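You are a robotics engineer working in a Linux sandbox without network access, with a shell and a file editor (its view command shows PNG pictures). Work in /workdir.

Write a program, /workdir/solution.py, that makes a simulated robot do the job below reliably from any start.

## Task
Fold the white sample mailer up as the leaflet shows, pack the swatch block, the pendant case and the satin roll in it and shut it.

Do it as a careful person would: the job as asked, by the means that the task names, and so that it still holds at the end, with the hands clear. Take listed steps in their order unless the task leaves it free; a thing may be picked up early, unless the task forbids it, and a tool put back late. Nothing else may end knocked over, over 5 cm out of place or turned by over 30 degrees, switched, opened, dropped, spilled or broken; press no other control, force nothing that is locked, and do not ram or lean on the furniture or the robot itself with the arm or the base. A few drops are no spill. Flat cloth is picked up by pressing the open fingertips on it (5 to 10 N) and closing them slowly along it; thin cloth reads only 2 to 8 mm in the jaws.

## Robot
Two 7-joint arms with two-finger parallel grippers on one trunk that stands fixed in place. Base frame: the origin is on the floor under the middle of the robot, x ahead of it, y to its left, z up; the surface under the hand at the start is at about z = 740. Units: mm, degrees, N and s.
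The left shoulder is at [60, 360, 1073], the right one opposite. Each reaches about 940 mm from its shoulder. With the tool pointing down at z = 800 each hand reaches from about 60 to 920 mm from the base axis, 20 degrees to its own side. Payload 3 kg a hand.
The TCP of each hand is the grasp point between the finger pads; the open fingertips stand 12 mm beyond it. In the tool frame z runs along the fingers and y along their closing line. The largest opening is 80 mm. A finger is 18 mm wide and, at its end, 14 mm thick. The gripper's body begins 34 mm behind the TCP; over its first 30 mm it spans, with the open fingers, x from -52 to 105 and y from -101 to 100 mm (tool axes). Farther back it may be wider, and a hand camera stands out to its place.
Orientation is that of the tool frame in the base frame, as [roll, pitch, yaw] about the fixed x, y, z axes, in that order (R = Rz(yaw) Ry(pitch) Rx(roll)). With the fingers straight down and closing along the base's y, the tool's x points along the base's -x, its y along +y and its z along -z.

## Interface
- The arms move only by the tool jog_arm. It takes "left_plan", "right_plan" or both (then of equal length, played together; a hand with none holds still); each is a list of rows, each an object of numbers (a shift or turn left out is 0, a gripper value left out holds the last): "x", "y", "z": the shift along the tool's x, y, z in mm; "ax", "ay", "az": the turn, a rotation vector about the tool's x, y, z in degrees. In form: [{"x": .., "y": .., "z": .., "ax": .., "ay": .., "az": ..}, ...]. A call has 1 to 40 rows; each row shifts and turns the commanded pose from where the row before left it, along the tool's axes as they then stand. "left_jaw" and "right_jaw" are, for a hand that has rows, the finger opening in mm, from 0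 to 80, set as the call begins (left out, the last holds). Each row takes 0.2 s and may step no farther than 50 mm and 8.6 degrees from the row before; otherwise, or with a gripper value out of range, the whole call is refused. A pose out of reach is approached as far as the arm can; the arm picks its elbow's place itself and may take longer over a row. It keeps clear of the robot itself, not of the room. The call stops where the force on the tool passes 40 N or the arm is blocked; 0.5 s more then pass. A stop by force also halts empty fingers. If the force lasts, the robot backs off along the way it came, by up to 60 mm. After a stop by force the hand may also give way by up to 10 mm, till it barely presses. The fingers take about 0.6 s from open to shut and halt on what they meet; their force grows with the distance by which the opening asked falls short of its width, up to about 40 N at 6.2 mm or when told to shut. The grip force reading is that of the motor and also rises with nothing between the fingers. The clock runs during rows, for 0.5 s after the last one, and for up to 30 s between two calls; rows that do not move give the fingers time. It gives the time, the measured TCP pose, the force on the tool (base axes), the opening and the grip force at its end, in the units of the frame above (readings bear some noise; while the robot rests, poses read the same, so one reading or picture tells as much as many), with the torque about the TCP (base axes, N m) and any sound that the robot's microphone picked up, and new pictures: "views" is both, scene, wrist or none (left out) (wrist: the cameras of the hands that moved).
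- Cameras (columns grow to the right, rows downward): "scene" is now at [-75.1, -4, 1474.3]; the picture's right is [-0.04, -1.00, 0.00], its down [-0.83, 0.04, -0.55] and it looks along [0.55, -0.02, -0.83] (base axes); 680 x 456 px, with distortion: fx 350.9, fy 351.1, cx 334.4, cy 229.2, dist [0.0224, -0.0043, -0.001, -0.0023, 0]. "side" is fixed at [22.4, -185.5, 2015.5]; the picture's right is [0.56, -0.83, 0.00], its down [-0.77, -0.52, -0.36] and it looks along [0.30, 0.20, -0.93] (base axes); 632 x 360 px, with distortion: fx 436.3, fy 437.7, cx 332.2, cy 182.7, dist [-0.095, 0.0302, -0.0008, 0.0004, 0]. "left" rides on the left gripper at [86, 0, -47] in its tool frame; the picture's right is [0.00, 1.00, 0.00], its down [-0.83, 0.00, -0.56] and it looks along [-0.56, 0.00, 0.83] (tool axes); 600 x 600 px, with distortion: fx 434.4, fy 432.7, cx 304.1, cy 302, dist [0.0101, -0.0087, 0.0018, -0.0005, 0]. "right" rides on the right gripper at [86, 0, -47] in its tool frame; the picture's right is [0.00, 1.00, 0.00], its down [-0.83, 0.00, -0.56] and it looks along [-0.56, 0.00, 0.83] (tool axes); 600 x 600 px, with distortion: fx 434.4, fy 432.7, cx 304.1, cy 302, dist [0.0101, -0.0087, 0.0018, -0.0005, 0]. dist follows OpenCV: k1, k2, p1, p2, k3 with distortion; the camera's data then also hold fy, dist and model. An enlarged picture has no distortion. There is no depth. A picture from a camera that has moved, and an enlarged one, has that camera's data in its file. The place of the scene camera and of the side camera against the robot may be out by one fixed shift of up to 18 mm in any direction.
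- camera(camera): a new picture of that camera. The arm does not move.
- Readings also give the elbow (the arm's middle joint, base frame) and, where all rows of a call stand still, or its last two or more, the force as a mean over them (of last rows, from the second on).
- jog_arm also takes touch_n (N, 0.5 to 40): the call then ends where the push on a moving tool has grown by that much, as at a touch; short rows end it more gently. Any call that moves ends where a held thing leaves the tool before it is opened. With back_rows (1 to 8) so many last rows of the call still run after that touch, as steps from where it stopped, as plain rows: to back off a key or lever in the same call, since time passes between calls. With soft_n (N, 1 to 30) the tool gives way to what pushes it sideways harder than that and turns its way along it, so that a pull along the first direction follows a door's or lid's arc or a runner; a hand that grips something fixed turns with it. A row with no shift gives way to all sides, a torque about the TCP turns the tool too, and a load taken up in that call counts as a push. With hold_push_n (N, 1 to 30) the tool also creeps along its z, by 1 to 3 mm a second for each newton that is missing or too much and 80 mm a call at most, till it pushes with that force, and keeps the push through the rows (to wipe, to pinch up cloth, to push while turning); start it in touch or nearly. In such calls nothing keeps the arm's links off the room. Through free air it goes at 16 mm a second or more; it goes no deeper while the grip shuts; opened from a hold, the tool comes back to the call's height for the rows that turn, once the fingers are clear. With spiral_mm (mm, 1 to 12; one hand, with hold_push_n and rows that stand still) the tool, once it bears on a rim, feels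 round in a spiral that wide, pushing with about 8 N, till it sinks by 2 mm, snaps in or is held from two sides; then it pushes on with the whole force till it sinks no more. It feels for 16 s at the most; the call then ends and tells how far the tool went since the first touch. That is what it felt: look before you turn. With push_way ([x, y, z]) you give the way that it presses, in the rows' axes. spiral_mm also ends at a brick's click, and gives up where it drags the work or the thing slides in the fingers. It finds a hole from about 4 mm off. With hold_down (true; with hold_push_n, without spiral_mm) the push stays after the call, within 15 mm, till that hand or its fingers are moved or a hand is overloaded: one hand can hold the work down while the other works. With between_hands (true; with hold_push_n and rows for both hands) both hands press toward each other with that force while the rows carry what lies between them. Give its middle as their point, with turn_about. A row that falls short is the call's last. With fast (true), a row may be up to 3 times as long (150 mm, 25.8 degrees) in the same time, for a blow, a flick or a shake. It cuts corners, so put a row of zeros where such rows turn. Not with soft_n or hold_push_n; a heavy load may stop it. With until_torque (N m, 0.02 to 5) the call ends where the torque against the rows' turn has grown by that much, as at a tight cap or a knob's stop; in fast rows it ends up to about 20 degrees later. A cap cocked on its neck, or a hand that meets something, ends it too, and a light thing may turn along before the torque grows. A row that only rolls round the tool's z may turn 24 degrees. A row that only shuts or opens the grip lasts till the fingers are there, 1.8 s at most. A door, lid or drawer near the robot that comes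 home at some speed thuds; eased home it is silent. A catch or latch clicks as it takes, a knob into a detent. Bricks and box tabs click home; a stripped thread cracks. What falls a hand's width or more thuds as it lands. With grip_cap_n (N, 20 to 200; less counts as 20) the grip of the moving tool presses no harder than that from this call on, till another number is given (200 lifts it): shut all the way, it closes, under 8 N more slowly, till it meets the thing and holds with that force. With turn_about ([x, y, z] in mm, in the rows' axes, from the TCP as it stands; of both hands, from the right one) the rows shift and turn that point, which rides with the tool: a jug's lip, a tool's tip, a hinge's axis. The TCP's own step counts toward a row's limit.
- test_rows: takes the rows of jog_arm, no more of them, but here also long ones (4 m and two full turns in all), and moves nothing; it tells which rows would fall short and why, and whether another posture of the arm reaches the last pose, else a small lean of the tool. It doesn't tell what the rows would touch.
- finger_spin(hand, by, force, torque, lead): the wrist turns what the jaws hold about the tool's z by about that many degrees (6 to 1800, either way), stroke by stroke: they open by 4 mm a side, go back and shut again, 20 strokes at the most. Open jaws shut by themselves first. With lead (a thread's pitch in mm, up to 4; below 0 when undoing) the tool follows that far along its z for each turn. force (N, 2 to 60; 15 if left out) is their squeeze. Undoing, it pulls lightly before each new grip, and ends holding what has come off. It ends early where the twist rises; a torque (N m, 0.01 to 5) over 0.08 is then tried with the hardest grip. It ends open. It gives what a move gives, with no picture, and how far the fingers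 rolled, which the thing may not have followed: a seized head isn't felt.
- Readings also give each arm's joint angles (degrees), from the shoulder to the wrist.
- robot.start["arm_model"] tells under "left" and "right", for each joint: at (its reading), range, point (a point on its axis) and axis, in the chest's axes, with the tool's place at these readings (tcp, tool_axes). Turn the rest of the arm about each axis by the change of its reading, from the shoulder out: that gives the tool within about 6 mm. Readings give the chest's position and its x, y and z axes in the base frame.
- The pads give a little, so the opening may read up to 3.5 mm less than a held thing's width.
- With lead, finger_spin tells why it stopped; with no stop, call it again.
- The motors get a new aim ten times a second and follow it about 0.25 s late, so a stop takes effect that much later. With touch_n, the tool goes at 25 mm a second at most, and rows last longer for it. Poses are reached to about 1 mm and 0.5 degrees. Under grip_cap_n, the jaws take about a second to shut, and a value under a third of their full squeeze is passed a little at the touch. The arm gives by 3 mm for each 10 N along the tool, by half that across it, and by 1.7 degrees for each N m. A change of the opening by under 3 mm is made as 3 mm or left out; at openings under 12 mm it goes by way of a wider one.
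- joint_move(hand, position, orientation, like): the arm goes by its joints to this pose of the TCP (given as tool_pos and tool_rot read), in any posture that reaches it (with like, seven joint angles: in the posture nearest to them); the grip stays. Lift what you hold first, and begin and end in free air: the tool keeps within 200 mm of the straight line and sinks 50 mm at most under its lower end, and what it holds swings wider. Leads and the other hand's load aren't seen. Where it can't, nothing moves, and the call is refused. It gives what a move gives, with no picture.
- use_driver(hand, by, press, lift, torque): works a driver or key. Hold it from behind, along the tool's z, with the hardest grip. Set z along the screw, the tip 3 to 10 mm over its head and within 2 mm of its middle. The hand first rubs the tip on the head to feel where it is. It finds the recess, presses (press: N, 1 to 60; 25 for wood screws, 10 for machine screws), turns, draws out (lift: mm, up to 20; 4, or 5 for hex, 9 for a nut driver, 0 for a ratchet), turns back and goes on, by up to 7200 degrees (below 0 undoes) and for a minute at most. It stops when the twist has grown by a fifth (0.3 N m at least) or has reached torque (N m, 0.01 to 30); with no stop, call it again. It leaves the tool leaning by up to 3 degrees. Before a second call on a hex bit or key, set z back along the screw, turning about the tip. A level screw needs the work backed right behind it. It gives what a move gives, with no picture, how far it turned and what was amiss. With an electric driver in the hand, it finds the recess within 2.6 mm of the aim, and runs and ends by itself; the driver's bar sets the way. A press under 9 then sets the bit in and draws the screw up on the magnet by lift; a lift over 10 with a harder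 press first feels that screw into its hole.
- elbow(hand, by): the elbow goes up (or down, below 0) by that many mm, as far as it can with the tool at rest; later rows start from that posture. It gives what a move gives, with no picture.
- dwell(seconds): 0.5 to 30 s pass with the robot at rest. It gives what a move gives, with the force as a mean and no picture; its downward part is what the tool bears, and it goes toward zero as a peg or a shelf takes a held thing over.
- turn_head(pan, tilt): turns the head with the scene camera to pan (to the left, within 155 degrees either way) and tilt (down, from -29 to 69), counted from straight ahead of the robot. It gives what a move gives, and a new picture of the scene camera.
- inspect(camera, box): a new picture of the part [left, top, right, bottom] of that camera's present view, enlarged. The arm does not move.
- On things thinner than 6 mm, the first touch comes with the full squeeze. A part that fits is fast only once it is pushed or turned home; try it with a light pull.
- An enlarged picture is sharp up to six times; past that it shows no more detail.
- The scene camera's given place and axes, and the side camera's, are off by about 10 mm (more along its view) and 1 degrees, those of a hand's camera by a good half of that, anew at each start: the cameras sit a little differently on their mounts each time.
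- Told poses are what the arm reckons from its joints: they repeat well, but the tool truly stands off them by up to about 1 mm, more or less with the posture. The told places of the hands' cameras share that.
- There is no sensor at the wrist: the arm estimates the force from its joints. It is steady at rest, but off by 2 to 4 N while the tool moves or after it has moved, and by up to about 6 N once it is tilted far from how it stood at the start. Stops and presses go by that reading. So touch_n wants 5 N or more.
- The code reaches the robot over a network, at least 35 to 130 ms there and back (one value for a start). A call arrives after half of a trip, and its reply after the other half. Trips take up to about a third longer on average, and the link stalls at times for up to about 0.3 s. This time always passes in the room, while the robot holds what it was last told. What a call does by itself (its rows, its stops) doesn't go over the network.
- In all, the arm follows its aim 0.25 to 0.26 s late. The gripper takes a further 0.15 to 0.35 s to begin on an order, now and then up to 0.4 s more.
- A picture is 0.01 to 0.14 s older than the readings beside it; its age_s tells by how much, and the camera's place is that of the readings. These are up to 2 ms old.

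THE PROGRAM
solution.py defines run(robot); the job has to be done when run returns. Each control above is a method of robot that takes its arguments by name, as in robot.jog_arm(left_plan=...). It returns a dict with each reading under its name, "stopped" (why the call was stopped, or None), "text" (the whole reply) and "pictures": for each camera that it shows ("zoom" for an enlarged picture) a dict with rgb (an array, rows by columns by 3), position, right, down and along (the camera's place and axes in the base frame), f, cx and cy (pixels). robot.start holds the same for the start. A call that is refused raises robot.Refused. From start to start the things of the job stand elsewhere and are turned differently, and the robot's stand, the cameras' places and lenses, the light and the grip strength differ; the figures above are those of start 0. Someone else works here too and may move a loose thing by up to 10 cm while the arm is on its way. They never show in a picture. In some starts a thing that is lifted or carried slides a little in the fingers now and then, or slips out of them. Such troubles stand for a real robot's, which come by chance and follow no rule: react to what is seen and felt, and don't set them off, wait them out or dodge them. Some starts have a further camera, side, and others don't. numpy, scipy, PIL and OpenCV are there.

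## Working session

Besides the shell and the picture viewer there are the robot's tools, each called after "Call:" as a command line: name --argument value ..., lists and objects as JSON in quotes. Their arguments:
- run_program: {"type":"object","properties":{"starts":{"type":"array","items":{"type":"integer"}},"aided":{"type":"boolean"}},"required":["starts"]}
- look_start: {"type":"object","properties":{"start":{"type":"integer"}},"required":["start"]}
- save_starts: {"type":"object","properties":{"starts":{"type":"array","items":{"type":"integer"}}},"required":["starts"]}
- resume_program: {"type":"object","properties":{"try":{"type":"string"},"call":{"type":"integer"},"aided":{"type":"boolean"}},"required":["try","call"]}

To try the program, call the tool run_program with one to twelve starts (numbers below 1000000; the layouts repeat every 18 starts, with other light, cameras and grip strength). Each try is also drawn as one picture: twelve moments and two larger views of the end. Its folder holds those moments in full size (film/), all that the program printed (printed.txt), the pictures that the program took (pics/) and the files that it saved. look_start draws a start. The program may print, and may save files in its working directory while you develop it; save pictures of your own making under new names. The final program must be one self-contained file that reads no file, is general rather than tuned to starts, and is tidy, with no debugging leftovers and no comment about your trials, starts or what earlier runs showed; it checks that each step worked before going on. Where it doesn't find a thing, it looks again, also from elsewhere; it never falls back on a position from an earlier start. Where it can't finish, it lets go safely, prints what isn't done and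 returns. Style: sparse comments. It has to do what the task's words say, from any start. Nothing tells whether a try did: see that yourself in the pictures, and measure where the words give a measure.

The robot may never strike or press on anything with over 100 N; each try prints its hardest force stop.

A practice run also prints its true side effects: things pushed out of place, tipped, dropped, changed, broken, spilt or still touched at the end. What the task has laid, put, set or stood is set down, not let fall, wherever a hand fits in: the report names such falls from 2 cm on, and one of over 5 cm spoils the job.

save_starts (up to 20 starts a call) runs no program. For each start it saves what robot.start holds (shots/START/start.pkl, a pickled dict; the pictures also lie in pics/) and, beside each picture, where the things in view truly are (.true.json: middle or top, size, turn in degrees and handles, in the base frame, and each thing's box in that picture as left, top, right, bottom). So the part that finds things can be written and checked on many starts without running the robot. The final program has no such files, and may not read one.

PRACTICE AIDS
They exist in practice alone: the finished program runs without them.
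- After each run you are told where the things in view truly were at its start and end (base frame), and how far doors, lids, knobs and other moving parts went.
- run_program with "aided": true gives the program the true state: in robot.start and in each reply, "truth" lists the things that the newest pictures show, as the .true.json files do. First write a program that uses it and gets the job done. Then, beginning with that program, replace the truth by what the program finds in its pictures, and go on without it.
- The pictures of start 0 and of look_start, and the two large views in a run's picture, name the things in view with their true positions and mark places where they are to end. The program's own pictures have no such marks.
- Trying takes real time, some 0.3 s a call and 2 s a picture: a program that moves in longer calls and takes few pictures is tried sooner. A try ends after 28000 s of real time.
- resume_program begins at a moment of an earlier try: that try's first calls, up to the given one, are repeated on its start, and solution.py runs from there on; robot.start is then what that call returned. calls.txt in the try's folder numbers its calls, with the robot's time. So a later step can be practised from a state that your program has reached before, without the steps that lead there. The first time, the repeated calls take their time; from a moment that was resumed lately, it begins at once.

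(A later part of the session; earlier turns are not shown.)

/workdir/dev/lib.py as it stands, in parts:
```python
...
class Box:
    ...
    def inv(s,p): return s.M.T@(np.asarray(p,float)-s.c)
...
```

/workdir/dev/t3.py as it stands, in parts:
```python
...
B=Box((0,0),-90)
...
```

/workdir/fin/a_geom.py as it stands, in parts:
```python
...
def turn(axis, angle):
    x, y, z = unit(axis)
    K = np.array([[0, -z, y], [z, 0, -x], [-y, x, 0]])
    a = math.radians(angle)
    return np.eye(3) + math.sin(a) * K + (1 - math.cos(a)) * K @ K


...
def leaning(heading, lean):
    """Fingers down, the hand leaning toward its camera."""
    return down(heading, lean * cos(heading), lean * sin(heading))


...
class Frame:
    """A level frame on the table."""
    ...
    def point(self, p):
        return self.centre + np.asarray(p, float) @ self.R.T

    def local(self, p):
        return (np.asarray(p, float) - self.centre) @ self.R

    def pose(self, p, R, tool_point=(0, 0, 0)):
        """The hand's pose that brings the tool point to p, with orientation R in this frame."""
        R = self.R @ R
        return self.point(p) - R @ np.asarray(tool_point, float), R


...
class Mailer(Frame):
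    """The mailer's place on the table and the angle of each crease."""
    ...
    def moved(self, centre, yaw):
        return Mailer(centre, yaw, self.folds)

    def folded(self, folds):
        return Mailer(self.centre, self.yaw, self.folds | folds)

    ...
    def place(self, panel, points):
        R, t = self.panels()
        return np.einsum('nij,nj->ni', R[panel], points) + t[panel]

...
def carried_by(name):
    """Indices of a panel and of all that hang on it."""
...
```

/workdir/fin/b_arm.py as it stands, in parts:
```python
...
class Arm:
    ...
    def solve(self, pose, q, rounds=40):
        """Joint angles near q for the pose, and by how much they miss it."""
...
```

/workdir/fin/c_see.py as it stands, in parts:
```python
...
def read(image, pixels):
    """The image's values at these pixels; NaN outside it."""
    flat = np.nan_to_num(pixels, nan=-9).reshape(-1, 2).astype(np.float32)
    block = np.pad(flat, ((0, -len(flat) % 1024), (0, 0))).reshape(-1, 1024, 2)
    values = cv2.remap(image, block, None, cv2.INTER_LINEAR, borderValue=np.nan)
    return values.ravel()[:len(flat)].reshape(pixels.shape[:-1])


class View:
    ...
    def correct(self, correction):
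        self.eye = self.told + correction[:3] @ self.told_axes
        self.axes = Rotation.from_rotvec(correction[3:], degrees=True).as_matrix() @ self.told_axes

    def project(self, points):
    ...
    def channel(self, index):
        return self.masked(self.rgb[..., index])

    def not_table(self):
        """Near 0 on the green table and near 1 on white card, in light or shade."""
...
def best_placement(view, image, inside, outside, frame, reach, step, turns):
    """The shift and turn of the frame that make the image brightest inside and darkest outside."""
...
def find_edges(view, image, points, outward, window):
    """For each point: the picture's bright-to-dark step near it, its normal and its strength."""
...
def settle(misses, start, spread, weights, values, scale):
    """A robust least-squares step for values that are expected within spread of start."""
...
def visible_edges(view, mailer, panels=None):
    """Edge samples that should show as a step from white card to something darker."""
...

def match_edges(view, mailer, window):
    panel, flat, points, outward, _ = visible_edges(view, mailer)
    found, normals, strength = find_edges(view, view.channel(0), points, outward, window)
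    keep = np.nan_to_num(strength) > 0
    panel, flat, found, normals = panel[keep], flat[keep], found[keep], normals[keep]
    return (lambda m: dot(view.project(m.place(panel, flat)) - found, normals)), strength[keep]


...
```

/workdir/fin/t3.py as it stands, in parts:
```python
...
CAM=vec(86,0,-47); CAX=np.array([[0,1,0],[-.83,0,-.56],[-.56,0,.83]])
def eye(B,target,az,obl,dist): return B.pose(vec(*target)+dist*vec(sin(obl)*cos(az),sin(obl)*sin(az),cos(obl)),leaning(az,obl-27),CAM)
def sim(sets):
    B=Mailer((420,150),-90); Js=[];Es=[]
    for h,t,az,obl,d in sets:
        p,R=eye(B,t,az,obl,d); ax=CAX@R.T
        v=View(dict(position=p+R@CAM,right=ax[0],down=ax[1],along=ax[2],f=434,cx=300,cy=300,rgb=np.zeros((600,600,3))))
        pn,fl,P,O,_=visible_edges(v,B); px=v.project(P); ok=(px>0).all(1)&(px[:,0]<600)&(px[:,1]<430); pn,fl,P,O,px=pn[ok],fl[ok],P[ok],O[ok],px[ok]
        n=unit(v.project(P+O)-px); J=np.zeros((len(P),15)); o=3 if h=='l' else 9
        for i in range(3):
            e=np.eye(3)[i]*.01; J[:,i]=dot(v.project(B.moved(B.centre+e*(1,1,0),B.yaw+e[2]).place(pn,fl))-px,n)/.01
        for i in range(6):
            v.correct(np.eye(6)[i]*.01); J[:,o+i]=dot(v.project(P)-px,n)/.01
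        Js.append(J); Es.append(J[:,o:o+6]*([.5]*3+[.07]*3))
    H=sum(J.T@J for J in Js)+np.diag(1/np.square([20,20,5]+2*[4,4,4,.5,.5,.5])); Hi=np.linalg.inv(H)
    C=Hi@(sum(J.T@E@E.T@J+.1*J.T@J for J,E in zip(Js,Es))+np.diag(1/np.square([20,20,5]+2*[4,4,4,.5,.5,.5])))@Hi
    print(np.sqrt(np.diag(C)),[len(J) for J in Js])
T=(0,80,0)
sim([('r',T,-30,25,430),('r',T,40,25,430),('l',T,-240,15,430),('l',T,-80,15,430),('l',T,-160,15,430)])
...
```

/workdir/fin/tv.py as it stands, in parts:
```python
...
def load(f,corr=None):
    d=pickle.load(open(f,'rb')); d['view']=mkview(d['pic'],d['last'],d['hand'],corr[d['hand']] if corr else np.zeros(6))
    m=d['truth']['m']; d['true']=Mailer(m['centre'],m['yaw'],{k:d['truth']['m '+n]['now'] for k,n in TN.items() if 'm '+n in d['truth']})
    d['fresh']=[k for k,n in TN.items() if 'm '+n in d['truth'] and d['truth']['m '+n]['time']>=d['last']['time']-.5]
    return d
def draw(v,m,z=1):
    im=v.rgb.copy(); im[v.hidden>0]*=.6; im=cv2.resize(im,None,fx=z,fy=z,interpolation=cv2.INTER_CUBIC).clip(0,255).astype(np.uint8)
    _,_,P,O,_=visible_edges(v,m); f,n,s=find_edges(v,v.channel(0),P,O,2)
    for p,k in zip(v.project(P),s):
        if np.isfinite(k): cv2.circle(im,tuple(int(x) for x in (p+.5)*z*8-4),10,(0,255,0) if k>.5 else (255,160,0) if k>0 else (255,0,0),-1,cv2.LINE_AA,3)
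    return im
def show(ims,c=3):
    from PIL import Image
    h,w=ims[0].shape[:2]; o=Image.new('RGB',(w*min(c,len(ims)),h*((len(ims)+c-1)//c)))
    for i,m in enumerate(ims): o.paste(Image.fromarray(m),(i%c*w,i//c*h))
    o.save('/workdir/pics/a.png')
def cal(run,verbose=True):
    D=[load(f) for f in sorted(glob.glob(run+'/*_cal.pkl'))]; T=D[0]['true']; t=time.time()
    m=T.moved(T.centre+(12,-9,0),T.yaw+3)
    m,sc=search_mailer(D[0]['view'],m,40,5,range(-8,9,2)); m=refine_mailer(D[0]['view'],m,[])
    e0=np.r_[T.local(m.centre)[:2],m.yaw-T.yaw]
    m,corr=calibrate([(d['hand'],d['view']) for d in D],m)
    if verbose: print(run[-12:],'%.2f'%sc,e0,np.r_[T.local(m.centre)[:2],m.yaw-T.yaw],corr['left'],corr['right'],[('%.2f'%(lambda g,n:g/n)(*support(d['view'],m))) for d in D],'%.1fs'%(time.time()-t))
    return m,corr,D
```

```bash
cd /workdir/fin; python3 - <<'E'
s=open('t3.py').read().split("T=(0,80,0)")[0]
s=s.replace("def eye(B,target,az,obl,dist): return B.pose(vec(*target)+dist*vec(sin(obl)*cos(az),sin(obl)*sin(az),cos(obl)),leaning(az,obl-27),CAM)",
"""def eye(B,target,az,obl,dist):
    obl,sw=obl if isinstance(obl,tuple) else (obl,0)
    S=turn((cos(az),sin(az),0),sw)
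    return B.pose(vec(*target)+S@(dist*vec(sin(obl)*cos(az),sin(obl)*sin(az),cos(obl))),S@leaning(az,obl-27),CAM)""")
exec(s)
T=(0,80,0)
sim([('r',T,-30,25,430),('r',T,40,25,430),('l',T,-240,(15,25),430),('l',T,-80,(15,-25),430),('l',T,-160,15,430)])
sim([('r',T,-30,25,430),('r',T,40,25,430),('l',T,-240,(15,-25),430),('l',T,-80,(15,25),430),('l',T,-160,15,430)])
sim([('r',T,-30,(20,25),430),('r',T,-30,(20,-25),430),('l',T,-240,15,430),('l',T,-80,15,430),('l',T,-160,15,430)])
sim([('r',T,-30,(20,30),430),('r',T,-30,(20,-30),430),('l',T,-240,15,430),('l',T,-80,15,430),('l',T,-160,(15,25),430),('l',T,-160,(15,-25),430)])
sim([('r',T,-30,20,430),('l',T,-240,15,430),('l',T,-80,15,430),('l',T,-160,(15,25),430),('l',T,-160,(15,-25),430)])
sim([('r',T,-30,20,430),('l',T,-240,15,430),('l',T,-80,15,430),('l',T,-160,40,430),('l',T,-160,-10,430)])
E
```

```text
[0.43 0.6  0.3  0.76 0.7  0.32 0.08 0.11 0.31 1.18 0.57 0.41 0.07 0.18 0.25] [332, 351, 290, 302, 337]
[0.43 0.6  0.29 0.93 0.58 0.39 0.07 0.15 0.3  1.03 0.58 0.41 0.07 0.15 0.27] [332, 351, 310, 318, 337]
[0.48 0.83 0.46 0.98 0.53 0.32 0.06 0.18 0.43 1.1  1.21 0.49 0.14 0.16 0.45] [326, 322, 302, 318, 337]
[0.45 0.65 0.29 0.81 0.77 0.33 0.09 0.11 0.29 1.   1.09 0.51 0.13 0.12 0.3 ] [324, 318, 302, 318, 341, 315]
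[0.47 0.84 0.48 0.99 0.84 0.33 0.1  0.16 0.46 1.36 0.69 0.54 0.08 0.23 0.44] [333, 302, 318, 341, 315]
[0.47 0.86 0.52 1.43 0.73 0.28 0.08 0.24 0.48 1.46 0.69 0.54 0.08 0.24 0.47] [333, 302, 318, 339, 349]
```

```bash
cd /workdir/fin; python3 - <<'E'
s=open('t3.py').read().split("T=(0,80,0)")[0]
s=s.replace("def eye(B,target,az,obl,dist): return B.pose(vec(*target)+dist*vec(sin(obl)*cos(az),sin(obl)*sin(az),cos(obl)),leaning(az,obl-27),CAM)",
"""def eye(B,target,az,obl,dist):
    obl,sw=obl if isinstance(obl,tuple) else (obl,0)
    S=turn((cos(az),sin(az),0),sw)
    return B.pose(vec(*target)+S@(dist*vec(sin(obl)*cos(az),sin(obl)*sin(az),cos(obl))),S@leaning(az,obl-27),CAM)""")
s=s.replace("    print(np.sqrt(","    C=np.linalg.inv(sum(J.T@np.linalg.solve(.3*np.eye(len(J))+E@E.T,J) for J,E in zip(Js,Es))+np.diag(1/np.square([20,20,5]+2*[4,4,4,.5,.5,.5])))\n    print(np.sqrt(")
exec(s)
T=(0,80,0)
sim([('r',T,-30,25,430),('r',T,40,25,430),('l',T,-240,15,430),('l',T,-80,15,430),('l',T,-160,15,430)])
sim([('r',T,-30,25,430),('r',T,40,25,430),('l',T,-240,(15,25),430),('l',T,-80,(15,-25),430),('l',T,-160,15,430)])
sim([('r',T,-30,25,430),('r',T,40,25,430),('l',T,-240,(15,-25),430),('l',T,-80,(15,25),430),('l',T,-160,15,430)])
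sim([('r',T,-30,(20,25),430),('r',T,-30,(20,-25),430),('l',T,-240,15,430),('l',T,-80,15,430),('l',T,-160,15,430)])
sim([('r',T,-30,(20,30),430),('r',T,-30,(20,-30),430),('l',T,-240,15,430),('l',T,-80,15,430),('l',T,-160,(15,25),430),('l',T,-160,(15,-25),430)])
sim([('r',T,-30,(20,-25),430),('r',T,40,(20,25),430),('l',T,-240,(15,-25),430),('l',T,-80,(15,25),430),('l',T,-160,15,430)])
sim([('r',T,-30,(20,25),430),('r',T,40,(20,-25),430),('l',T,-240,(15,-25),430),('l',T,-80,(15,25),430)])
E
```

```text
[0.33 0.58 0.34 0.76 0.38 0.3  0.05 0.13 0.31 1.15 0.47 0.38 0.06 0.18 0.29] [332, 351, 302, 318, 337]
[0.35 0.39 0.11 0.45 0.38 0.3  0.05 0.06 0.11 0.53 0.47 0.38 0.06 0.08 0.11] [332, 351, 290, 302, 337]
[0.36 0.35 0.11 0.39 0.35 0.33 0.05 0.06 0.1  0.68 0.47 0.39 0.06 0.08 0.1 ] [332, 351, 310, 318, 337]
[0.35 0.4  0.1  0.45 0.39 0.3  0.05 0.06 0.1  0.55 0.54 0.4  0.06 0.07 0.1 ] [326, 322, 302, 318, 337]
[0.32 0.36 0.07 0.38 0.36 0.26 0.04 0.05 0.07 0.5  0.51 0.39 0.06 0.06 0.07] [324, 318, 302, 318, 341, 315]
[0.31 0.35 0.07 0.38 0.35 0.33 0.05 0.05 0.07 0.49 0.45 0.41 0.05 0.06 0.08] [322, 328, 310, 318, 337]
[0.37 0.39 0.08 0.43 0.4  0.4  0.05 0.06 0.09 0.57 0.52 0.36 0.06 0.06 0.09] [326, 334, 310, 318]
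```

```bash
cd /workdir/fin; python3 - <<'E'
s=open('c_see.py').read()
i=s.index('def match_edges'); 
s=s[:i]+'''def match_edges(view, mailer, window, panels=None):
    """Pairs edge samples with edges in the picture; gives their misses as a function, and weights."""
    panel, flat, points, outward, _ = visible_edges(view, mailer, panels)
    found, normals, strength = find_edges(view, view.channel(0), points, outward, window)
    keep = np.nan_to_num(strength) > 0
    panel, flat, found, normals = panel[keep], flat[keep], found[keep], normals[keep]
    return (lambda m: dot(view.project(m.place(panel, flat)) - found, normals)), strength[keep]


def support(view, mailer, panels=None, window=2.0):
    """How many of the edge samples in view the picture bears out, and how many are in view."""
    _, _, points, outward, _ = visible_edges(view, mailer, panels)
    if not len(points):
        return 0.0, 0
    found, normals, strength = find_edges(view, view.channel(0), points, outward, window)
    off = np.abs(dot(found - view.project(points), normals))
    return np.nansum(strength * (1 - .5 * (off / window) ** 2)), int(np.isfinite(strength).sum())


def search_mailer(view, mailer, reach, step, turns, panels=None):
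    _, _, points, outward, against_table = visible_edges(view, mailer, panels)
    points, outward = points[against_table], outward[against_table]
    if len(points) < 10:
        return mailer
    every = max(1, len(points) // 120)
    points, outward = points[::every], outward[::every] * max(4, .8 * step)
    return mailer.moved(*best_placement(view, view.not_table(), points - outward, points + outward,
                                        mailer, reach, step, turns)[1:])


def scan_fold(view, mailer, name, low, high):
    panels = carried_by(name)
    angles = np.arange(low, high + .1, 1.0 if name in ('back', 'lid') else 2.5)
    scores = []
    for angle in angles:
        good, count = support(view, mailer.folded({name: angle}), panels, 3.0)
        scores.append(good - .35 * count - .02 * abs(angle - mailer.folds[name]))
    return mailer.folded({name: angles[np.argmax(scores)]})


def refine_mailer(view, mailer, free, windows, panels=None):
    def build(values):
        return Mailer(values[:2], values[2], mailer.folds | dict(zip(free, values[3:])))

    start = values = vec(*mailer.centre[:2], mailer.yaw, *[mailer.folds[name] for name in free])
    for window in windows:
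        misses, weights = match_edges(view, build(values), window, panels)
        if len(weights) < 15:
            break
        values = settle(lambda v: misses(build(v)), start, [10, 10, 4] + [1.5] * len(free), weights, values, window / 2)
    return build(values)


def fit_mailer(view, guess, unknown, loose=(), reach=30, turn_reach=6):
    """Fits the mailer's place, the unknown creases (name -> range) and the loose ones (known roughly)."""
    hanging = {i for name in unknown for i in carried_by(name)}
    steady = [i for i in range(len(NAMES)) if i not in hanging]
    mailer = guess
    if reach > 30:
        mailer = search_mailer(view, mailer, reach, 8, np.arange(-turn_reach, turn_reach + 1, 4), steady)
    mailer = search_mailer(view, mailer, min(reach, 30), 4, range(-6, 7, 2), steady)
    mailer = refine_mailer(view, mailer, [name for name in loose if NAMES.index(name) in steady], (7, 4, 2.5), steady)
    for name, (low, high) in unknown.items():
        mailer = scan_fold(view, mailer, name, low, high)
    mailer = refine_mailer(view, mailer, list(unknown) + list(loose), (6, 4, 2.5, 2))
    good, count = support(view, mailer)
    return mailer, good / max(count, 60)


def calibrate(views, blank):
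    """Fits the flat blank's place and both hand cameras' mounting errors to (hand, view) pairs."""
    def apply(values):
        for (hand, view), arm_error in zip(views, values[15:].reshape(-1, 6)):
            view.correct((values[3:9] if hand == 'left' else values[9:15]) + arm_error)
        return blank.moved(values[:2], values[2])

    def misses(values):
        mailer = apply(values)
        return np.concatenate([miss(mailer) for miss, _ in matches])

    spread = [20, 20, 5] + 2 * [4, 4, 4, .5, .5, .5] + len(views) * [.5, .5, .5, .07, .07, .07]
    start = values = np.r_[blank.centre[:2], blank.yaw, np.zeros(len(spread) - 3)]
    for window in (16, 10, 6, 4, 2.5, 2):
        matches = [match_edges(view, apply(values), window) for _, view in views]
        values = settle(misses, start, spread, np.concatenate([w for _, w in matches]), values, window / 2)
    return apply(values), {'left': values[3:9], 'right': values[9:15]}


'''
open('c_see.py','w').write(s)
s=open('tv.py').read()
s=s.replace("m,sc=search_mailer(D[0]['view'],m,40,5,range(-8,9,2)); m=refine_mailer(D[0]['view'],m,[])","m,sc=fit_mailer(D[0]['view'],m,{})")
open('tv.py','w').write(s)
E
cat > t4.py <<'E'
exec(open('tv.py').read())
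rng=np.random.default_rng(0)
LE={'left back ear':88,'left front ear':88}; LD={'left back ear':103,'left front ear':102}; RE={'right back ear':90,'right front ear':90}
def side(s): return {f'{s} {n}':90 for n in ('outer','roof','inner','back ear','front ear')}
UP={'front':90,'back':90}; BOX=UP|side('left')|side('right')
ST={'front':({'front':77},{'front':(0,110)},[]),
 'carried1':({'front':77},{},['front']),
 'back':({'front':77,'back':66},{'back':(0,100),'lid':(-20,25)},['front','tuck']),
 'carried2':({'front':77,'back':62},{'back':(45,80)},['front','lid','tuck']),
 'braced':({'front':77,'back':60},{},['back','front','lid','tuck']),
 'lears':({'front':70,'back':57}|LE,{'front':(55,90),'back':(40,80),'left back ear':(0,130),'left front ear':(0,130)},['lid','tuck']),
 'double':(UP|LD|{'lid':-33},{'lid':(-45,10)},['front','back','tuck']),
 'rears':(UP|LD|RE|{'lid':-33},{'right back ear':(0,130),'right front ear':(0,130)},['front','back','lid','tuck']),
 'rside':(UP|LE|side('right')|{'lid':-20},{'lid':(-45,10)},['tuck']),
 'sides':(BOX|{'lid':-18},{'lid':(-45,10)},['tuck']),
 'wings':(BOX|{'lid':-18,'left wing':95,'right wing':95},{'lid':(-45,10),'left wing':(0,130),'right wing':(0,130)},['tuck'])}
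ST['packed']=ST['put']=ST['carried3']=ST['sides']
ims=[]
for run in sys.argv[1:]:
    m,corr,D=cal(run); n=0
    for f in sorted(glob.glob(run+'/*.pkl')):
        tag=f.split('_')[-1][:-4]
        if tag=='carried': n+=1; tag+=str(n)
        if tag not in ST: continue
        d=load(f,corr); T=d['true']; folds,unk,loose=ST[tag]; t=time.time()
        g=Mailer(T.centre+np.r_[rng.uniform(-15,15,2),0],T.yaw+rng.uniform(-3,3),folds)
        m,q=fit_mailer(d['view'],g,unk,loose)
        print(' ',tag.ljust(9),'q%.2f'%q,np.r_[T.local(m.centre)[:2],m.yaw-T.yaw],' '.join(f"{k[:1] if ' ' in k else ''}{k.split(' ',1)[-1]} {m.folds[k]:.0f}/{T.folds[k]:.0f}{'' if k in d['fresh'] else '?'}" for k in list(unk)+loose),'%.1fs'%(time.time()-t))
        if run==sys.argv[-1] and tag not in('carried1','packed','carried3'): ims.append(cv2.resize(draw(d['view'],m),(500,500),interpolation=cv2.INTER_AREA))
show(ims[:12],4)
E
python3 t4.py ../runs/076_start{9,15,17}
```

```text
s/076_start9 0.69 [-6.55  1.46  0.08] [-1.63  0.65  0.16] [-2.37 -3.49  7.87  0.1   0.07  0.  ] [-1.88 -2.26 -6.44 -0.04  0.15 -0.11] ['0.99', '0.98', '0.99', '0.99', '0.99'] 1.3s
  front     q0.96 [-1.06  0.86 -0.75] front 77/77 0.3s
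  carried1  q0.96 [ 0.    1.54 -0.44] front 77/77 0.1s
  back      q0.92 [ 0.63  0.97 -0.65] back 64/65 lid -3/-5 front 77/77 tuck -0/-1 0.8s
  carried2  q0.92 [-1.07  0.99 -0.05] back 58/59 front 76/77 lid -2/-5 tuck -0/-1 0.3s
  braced    q0.80 [-0.83  0.03  0.  ] back 58/59 front 76/77 lid 1/-5 tuck 2/-1 0.1s
  lears     q0.92 [-0.75 -0.01 -0.  ] front 70/70 back 55/56 lback ear 89/88? lfront ear 88/87 lid -3/-5 tuck 0/-1? 0.7s
  double    q0.83 [-0.36  0.88 -0.17] lid -33/-31 front 84/87 back 90/89 tuck -1/-1 0.4s
  rears     q0.90 [-1.43  0.59 -0.53] rback ear 89/88 rfront ear 88/88 front 84/88 back 90/90 lid -34/-33 tuck -0/-1? 0.5s
  rside     q0.81 [-0.54  0.28 -0.84] lid -21/-16 tuck 0/-1 0.4s
  sides     q0.68 [-1.71  0.46 -0.7 ] lid -17/-16 tuck 0/-1 0.3s
  put       q0.73 [-1.28  2.38 -0.55] lid -15/-16 tuck 0/-1 0.3s
  put       q0.49 [ 1.06  2.5  -0.36] lid -19/-16 tuck 0/-1 0.3s
  put       q0.72 [-1.3   2.48 -0.56] lid -16/-16 tuck 0/-1 0.3s
  packed    q0.68 [-1.51  0.48 -0.49] lid -17/-16 tuck 1/-1 0.3s
  wings     q0.65 [-1.68  0.04 -0.67] lid -15/-14 lwing 97/96 rwing 94/95 tuck -1/-1 0.7s
/076_start15 0.37 [-8.49 -1.1  -0.28] [ 0.5  -0.12  0.29] [ 1.06 -1.1   1.67 -0.48 -0.31 -0.27] [ 1.39 -5.24  9.24 -0.22 -0.12  0.13] ['0.99', '0.98', '0.98', '0.98', '0.99'] 1.3s
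  front     q0.95 [ 0.19 -1.2   0.39] front 75/76 0.3s
  carried1  q0.96 [-0.1   0.68  0.22] front 76/76 0.1s
  back      q0.90 [-0.63 -0.14  0.  ] back 63/64 lid -4/-6 front 76/76 tuck -0/-1 0.8s
  carried2  q0.86 [ 0.05 -1.19  0.3 ] back 56/58 front 73/76 lid -1/-6 tuck -0/-1 0.3s
  braced    q0.90 [ 0.04 -1.25  0.25] back 57/58 front 76/76 lid -5/-6 tuck -1/-1? 0.1s
  lears     q0.86 [-0.45 -0.65  0.32] front 68/68 back 54/56 lback ear 88/87? lfront ear 87/86 lid -3/-6 tuck 0/-1? 0.8s
  double    q0.90 [ 0.09 -0.47  0.09] lid -32/-32 front 85/88 back 89/89 tuck -0/-1 0.4s
  rears     q0.89 [ 0.12 -1.12 -0.11] rback ear 88/87 rfront ear 88/88 front 85/89 back 90/90 lid -34/-34 tuck 0/-1? 0.5s
  rside     q0.84 [ 0.48 -1.14 -0.23] lid -21/-16 tuck 1/-1 0.4s
  sides     q0.60 [-0.2  -1.56  0.12] lid -18/-16 tuck 1/-1 0.3s
/076_start17 0.97 [-4.14  2.13  0.02] [ 0.64  0.55 -0.3 ] [-4.37  5.35  5.27 -0.01 -0.45  0.22] [ 0.38  0.1  -0.96 -0.17  0.68 -0.07] ['0.99', '0.99', '0.98', '0.98', '0.99'] 1.3s
  front     q0.97 [ 0.49 -0.06  0.36] front 77/77 0.3s
  carried1  q0.96 [ 0.36  0.01 -0.37] front 77/77 0.1s
  back      q0.92 [ 0.79 -0.39 -0.42] back 68/68 lid 0/0 front 76/76 tuck -1/-1 0.8s
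  carried2  q0.94 [0.29 0.61 0.03] back 62/62 front 76/77 lid 0/-0 tuck 0/-1 0.3s
  braced    q0.94 [ 0.43  0.42 -0.01] back 61/62 front 77/76 lid 1/-0 tuck -3/-1 0.1s
  lears     q0.93 [0.96 0.93 0.05] front 69/69 back 57/57 lback ear 89/88? lfront ear 87/87 lid 0/0 tuck 0/-1? 0.7s
  double    q0.84 [ 0.62  1.01 -0.18] lid -35/-34 front 89/89 back 91/90 tuck -1/-1 0.3s
  rears     q0.91 [ 0.23  1.3  -0.39] rback ear 90/89 rfront ear 88/88 front 90/90 back 91/90 lid -35/-35 tuck -0/-1? 0.5s
  rside     q0.81 [ 1.2   0.52 -0.04] lid -24/-20 tuck 0/-1? 0.3s
  sides     q0.64 [0.89 0.01 0.41] lid -21/-20 tuck 1/-1 0.3s
  carried3  q0.65 [-0.67  0.53 -0.09] lid -21/-19 tuck -1/-1 0.3s
  put       q0.63 [0.41 1.29 0.1 ] lid -17/-19 tuck 0/-1 0.3s
  put       q0.61 [0.18 1.48 0.12] lid -17/-19 tuck 0/-1 0.3s
  put       q0.65 [-0.02  1.55  0.08] lid -17/-19 tuck 0/-1 0.3s
  packed    q0.64 [-0.12  0.02 -0.04] lid -21/-19 tuck -0/-1 0.3s
  wings     q0.54 [ 0.06 -0.1  -0.05] lid -20/-19 lwing 92/94 rwing 93/94 tuck 1/-1 0.7s
```

View /workdir/pics/a.png

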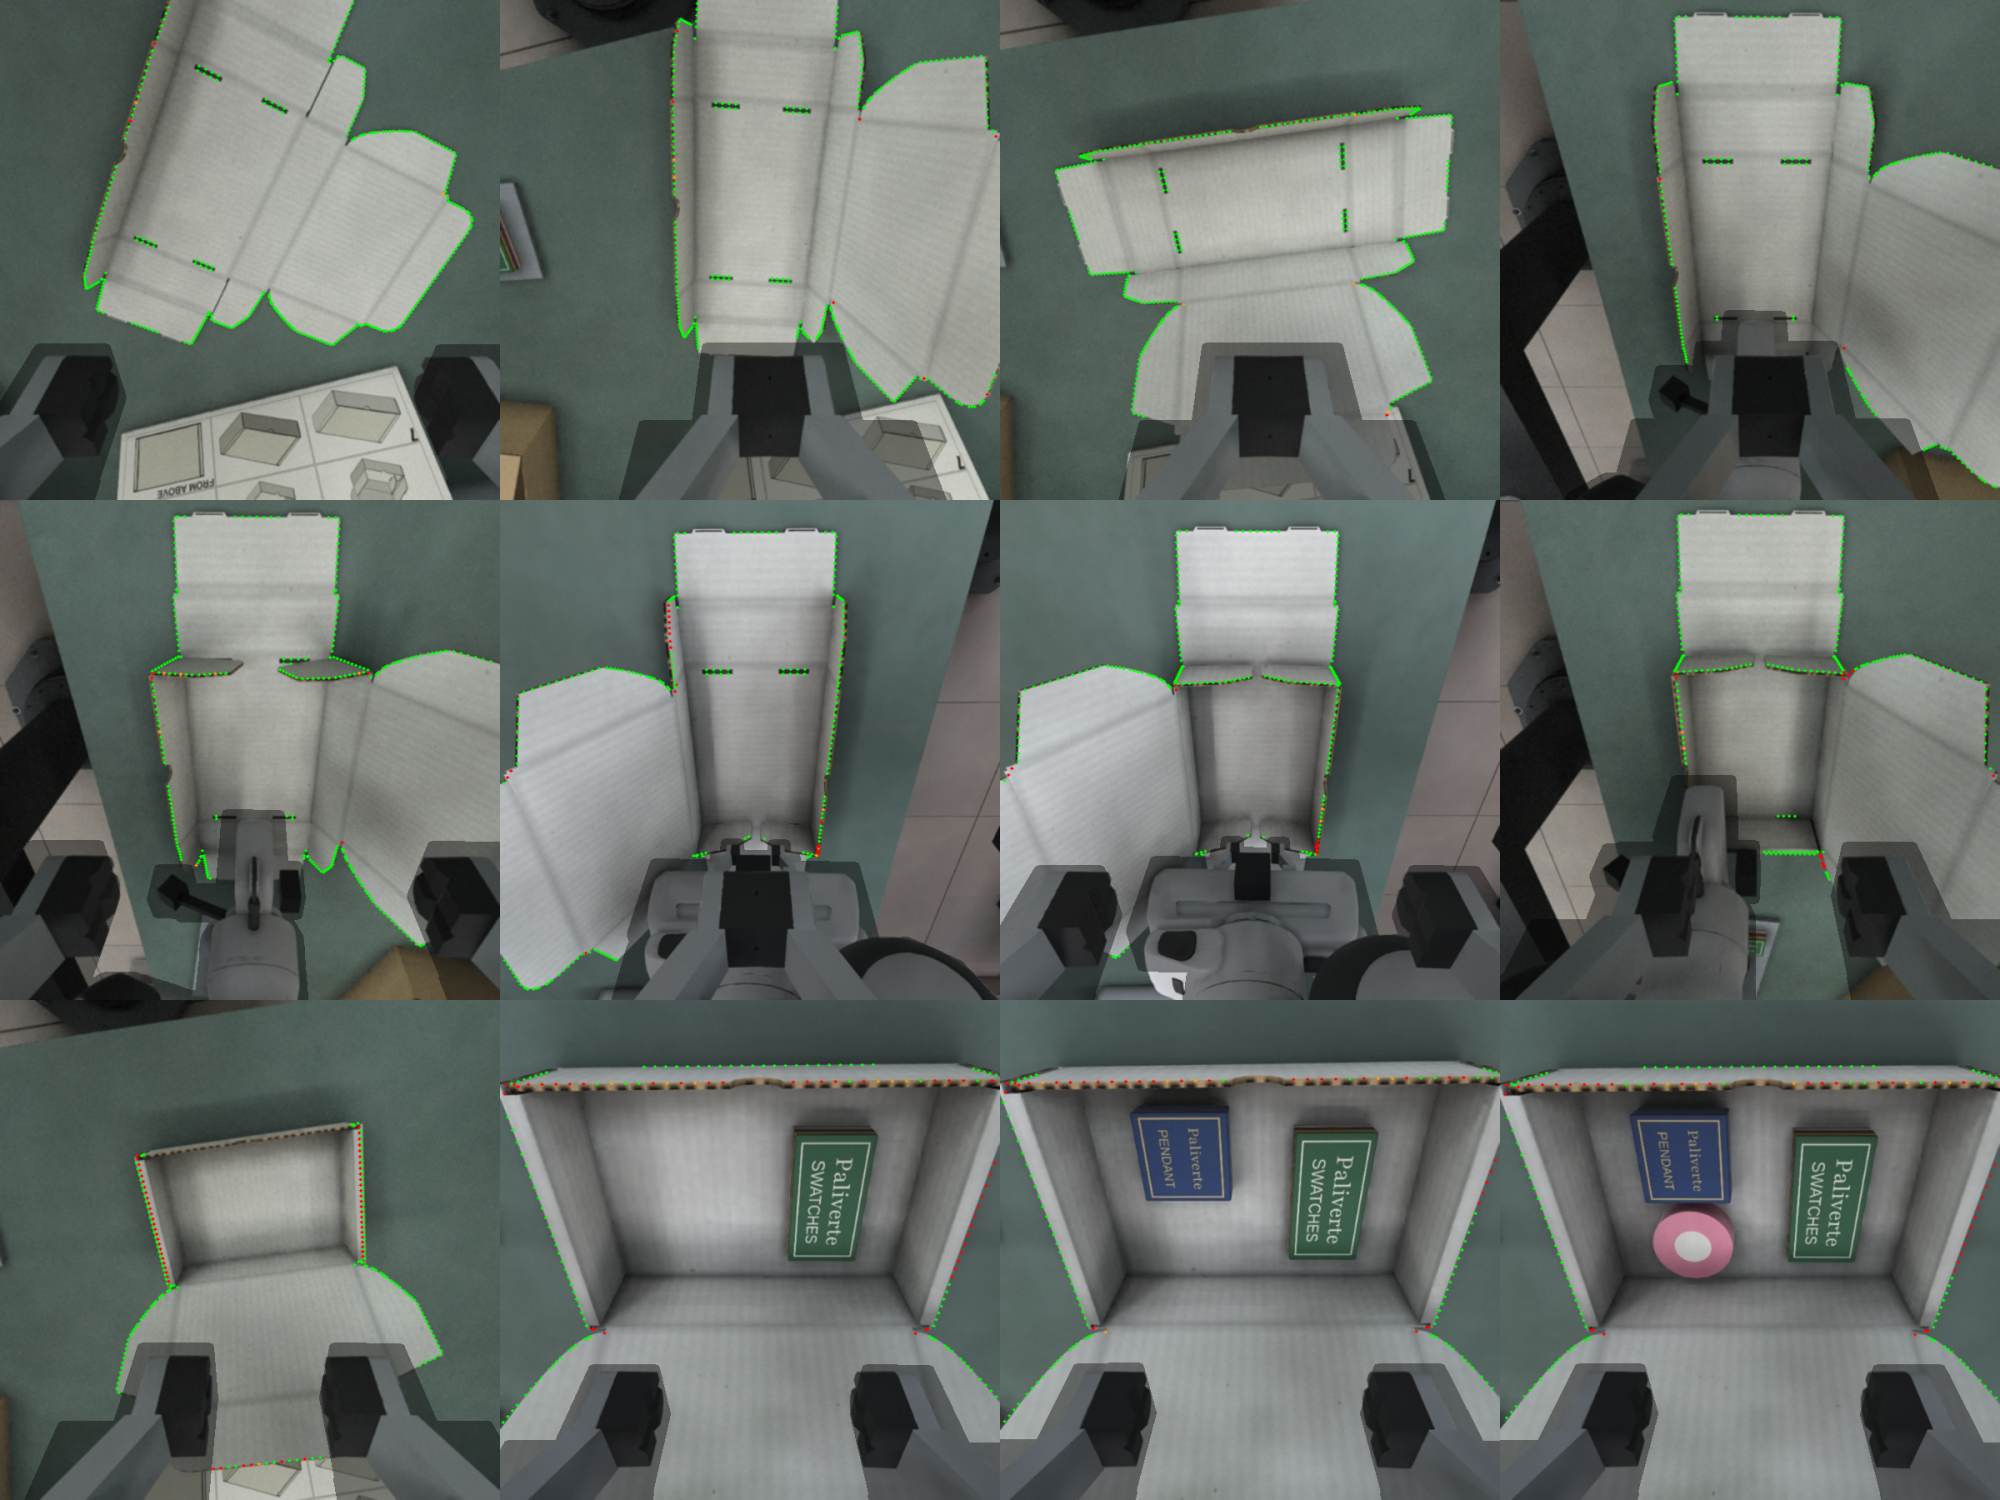

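```bash
cd /workdir/fin; cat > t5.py <<'E'
exec(open('tv.py').read())
ims=[]
for run in ('../runs/076_start17','../runs/076_start9'):
    m,corr,D=cal(run,False)
    for f,n in zip(sorted(glob.glob(run+'/*_near.pkl')),('swatch block','pendant case','satin roll')):
        d=load(f,corr); t=d['truth'][n]; print(t['size'],t['centre'],t['yaw']); K=Frame(t['centre'],t['yaw']); v=d['view']
        a=np.arange(-50,50,.2); G=np.stack(np.meshgrid(a,-a),-1); P=K.point(np.dstack([G,np.full(G.shape[:2],27.)]))
        px=v.project(P).astype(np.float32); im=cv2.remap(d['pic']['rgb'],px,None,cv2.INTER_CUBIC); ims.append(im)
        from scipy.signal import find_peaks
        g=im[...,1].astype(float)
        if n!='satin roll':
            for prof in (np.median(g[170:330],0),np.median(g[:,170:330],1)):
                k=find_peaks(prof,prominence=25)[0]; gr=np.gradient(prof); e=find_peaks(abs(gr),height=2.5)[0]; print('  ridge',a[k],'edges',a[e])
        else:
            for prof in (g[245:255].mean(0),g[:,245:255].mean(1)):
                gr=np.gradient(prof); print('  edges',a[find_peaks(abs(gr),height=2.5,distance=10)[0]])
        print('  colour',np.median(im[150:350,150:350].reshape(-1,3),0))
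show(ims,3)
E
python3 t5.py
```

```text
[85.0, 45.0, 18.0] [504.0, -56.0, 758.0] -5.0
  ridge [-46.  -43.2 -37.8  36.6  41.2] edges [-47.8 -46.6 -45.4 -44.  -43.4 -43.  -42.2 -41.6 -38.2 -37.4 -36.8  35.2  36.   37.   37.8  39.8  40.6  41.6]
  ridge [-36.4 -17.2  -6.6  -1.    6.2  19.   41.2] edges [-37.6 -21.2 -20.6 -18.4 -17.6 -16.8 -16.2  -7.6  -7.   -6.4  -1.2  -0.8   5.    5.8   6.6   9.4   9.8  10.4  10.8  11.6  12.   18.6  19.4  20.2  22.2  22.8]
  colour [ 62. 100.  78.]
[52.0, 52.0, 18.0] [492.0, -140.0, 758.0] -12.0
  ridge [-23.2  21.8  25.2  30.6  32.6] edges [-33.8 -32.4 -31.8 -26.2 -24.4 -23.8 -22.6 -21.8  20.4  21.4  22.2  23.2  23.6  24.2  41.6]
  ridge [-20.   -7.   -3.6   8.4  10.4  22.   37.6  38.6  40.   40.8] edges [-24.4 -23.8 -21.2 -20.4 -19.6 -18.8  -7.2  -6.8  -5.8  -5.2  -3.8  -3.4   8.2   8.6  10.2  10.8  11.8  12.2  12.8  20.8  21.6  22.4  23.2  25.6  26.4]
  colour [ 54.  71. 114.]
[52.0, 52.0, 18.0] [479.0, -225.0, 758.0] -8.0
  edges [-34.2 -25.6 -11.6  11.8  25.6  38.8]
  edges [-25.4 -11.6  11.8  25.6  40. ]
  colour [232. 153. 179.]
[85.0, 45.0, 18.0] [398.0, -305.0, 758.0] 80.0
  ridge [-44.8 -42.  -36.2  38.4] edges [-45.4 -44.4 -43.6 -42.6 -41.4 -40.6 -37.4 -36.6 -35.8  37.8  39.   42.6  43.4]
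  ridge [-37.8 -18.8  -8.   -2.4   5.    8.4  17.8] edges [-38.8 -22.6 -19.2 -18.2  -8.4  -7.6  -6.2  -5.   -2.8  -2.    4.4   5.4   6.6   7.    8.2   8.6   9.2   9.6  10.2  11.   17.2  18.2  21. ]
  colour [41. 70. 52.]
[52.0, 52.0, 18.0] [481.0, -324.0, 758.0] 73.0
  ridge [-21.6  23.8] edges [-24.4 -22.  -21.   23.2  24.2  26.6]
  ridge [-20.2  -7.   -3.6   8.4  22.   27.2] edges [-31.6 -24.6 -20.6 -19.6  -7.4  -6.8  -5.2  -4.   -3.2   8.    8.8  10.   10.6  11.2  11.8  12.2  13.   20.2  21.4  22.6  26. ]
  colour [36. 50. 81.]
[52.0, 52.0, 18.0] [564.0, -344.0, 758.0] 77.0
  edges [-23.8  -9.8  13.8  27.6]
  edges [-24.6 -10.6  12.8  26.8]
  colour [150.  92. 108.]
```

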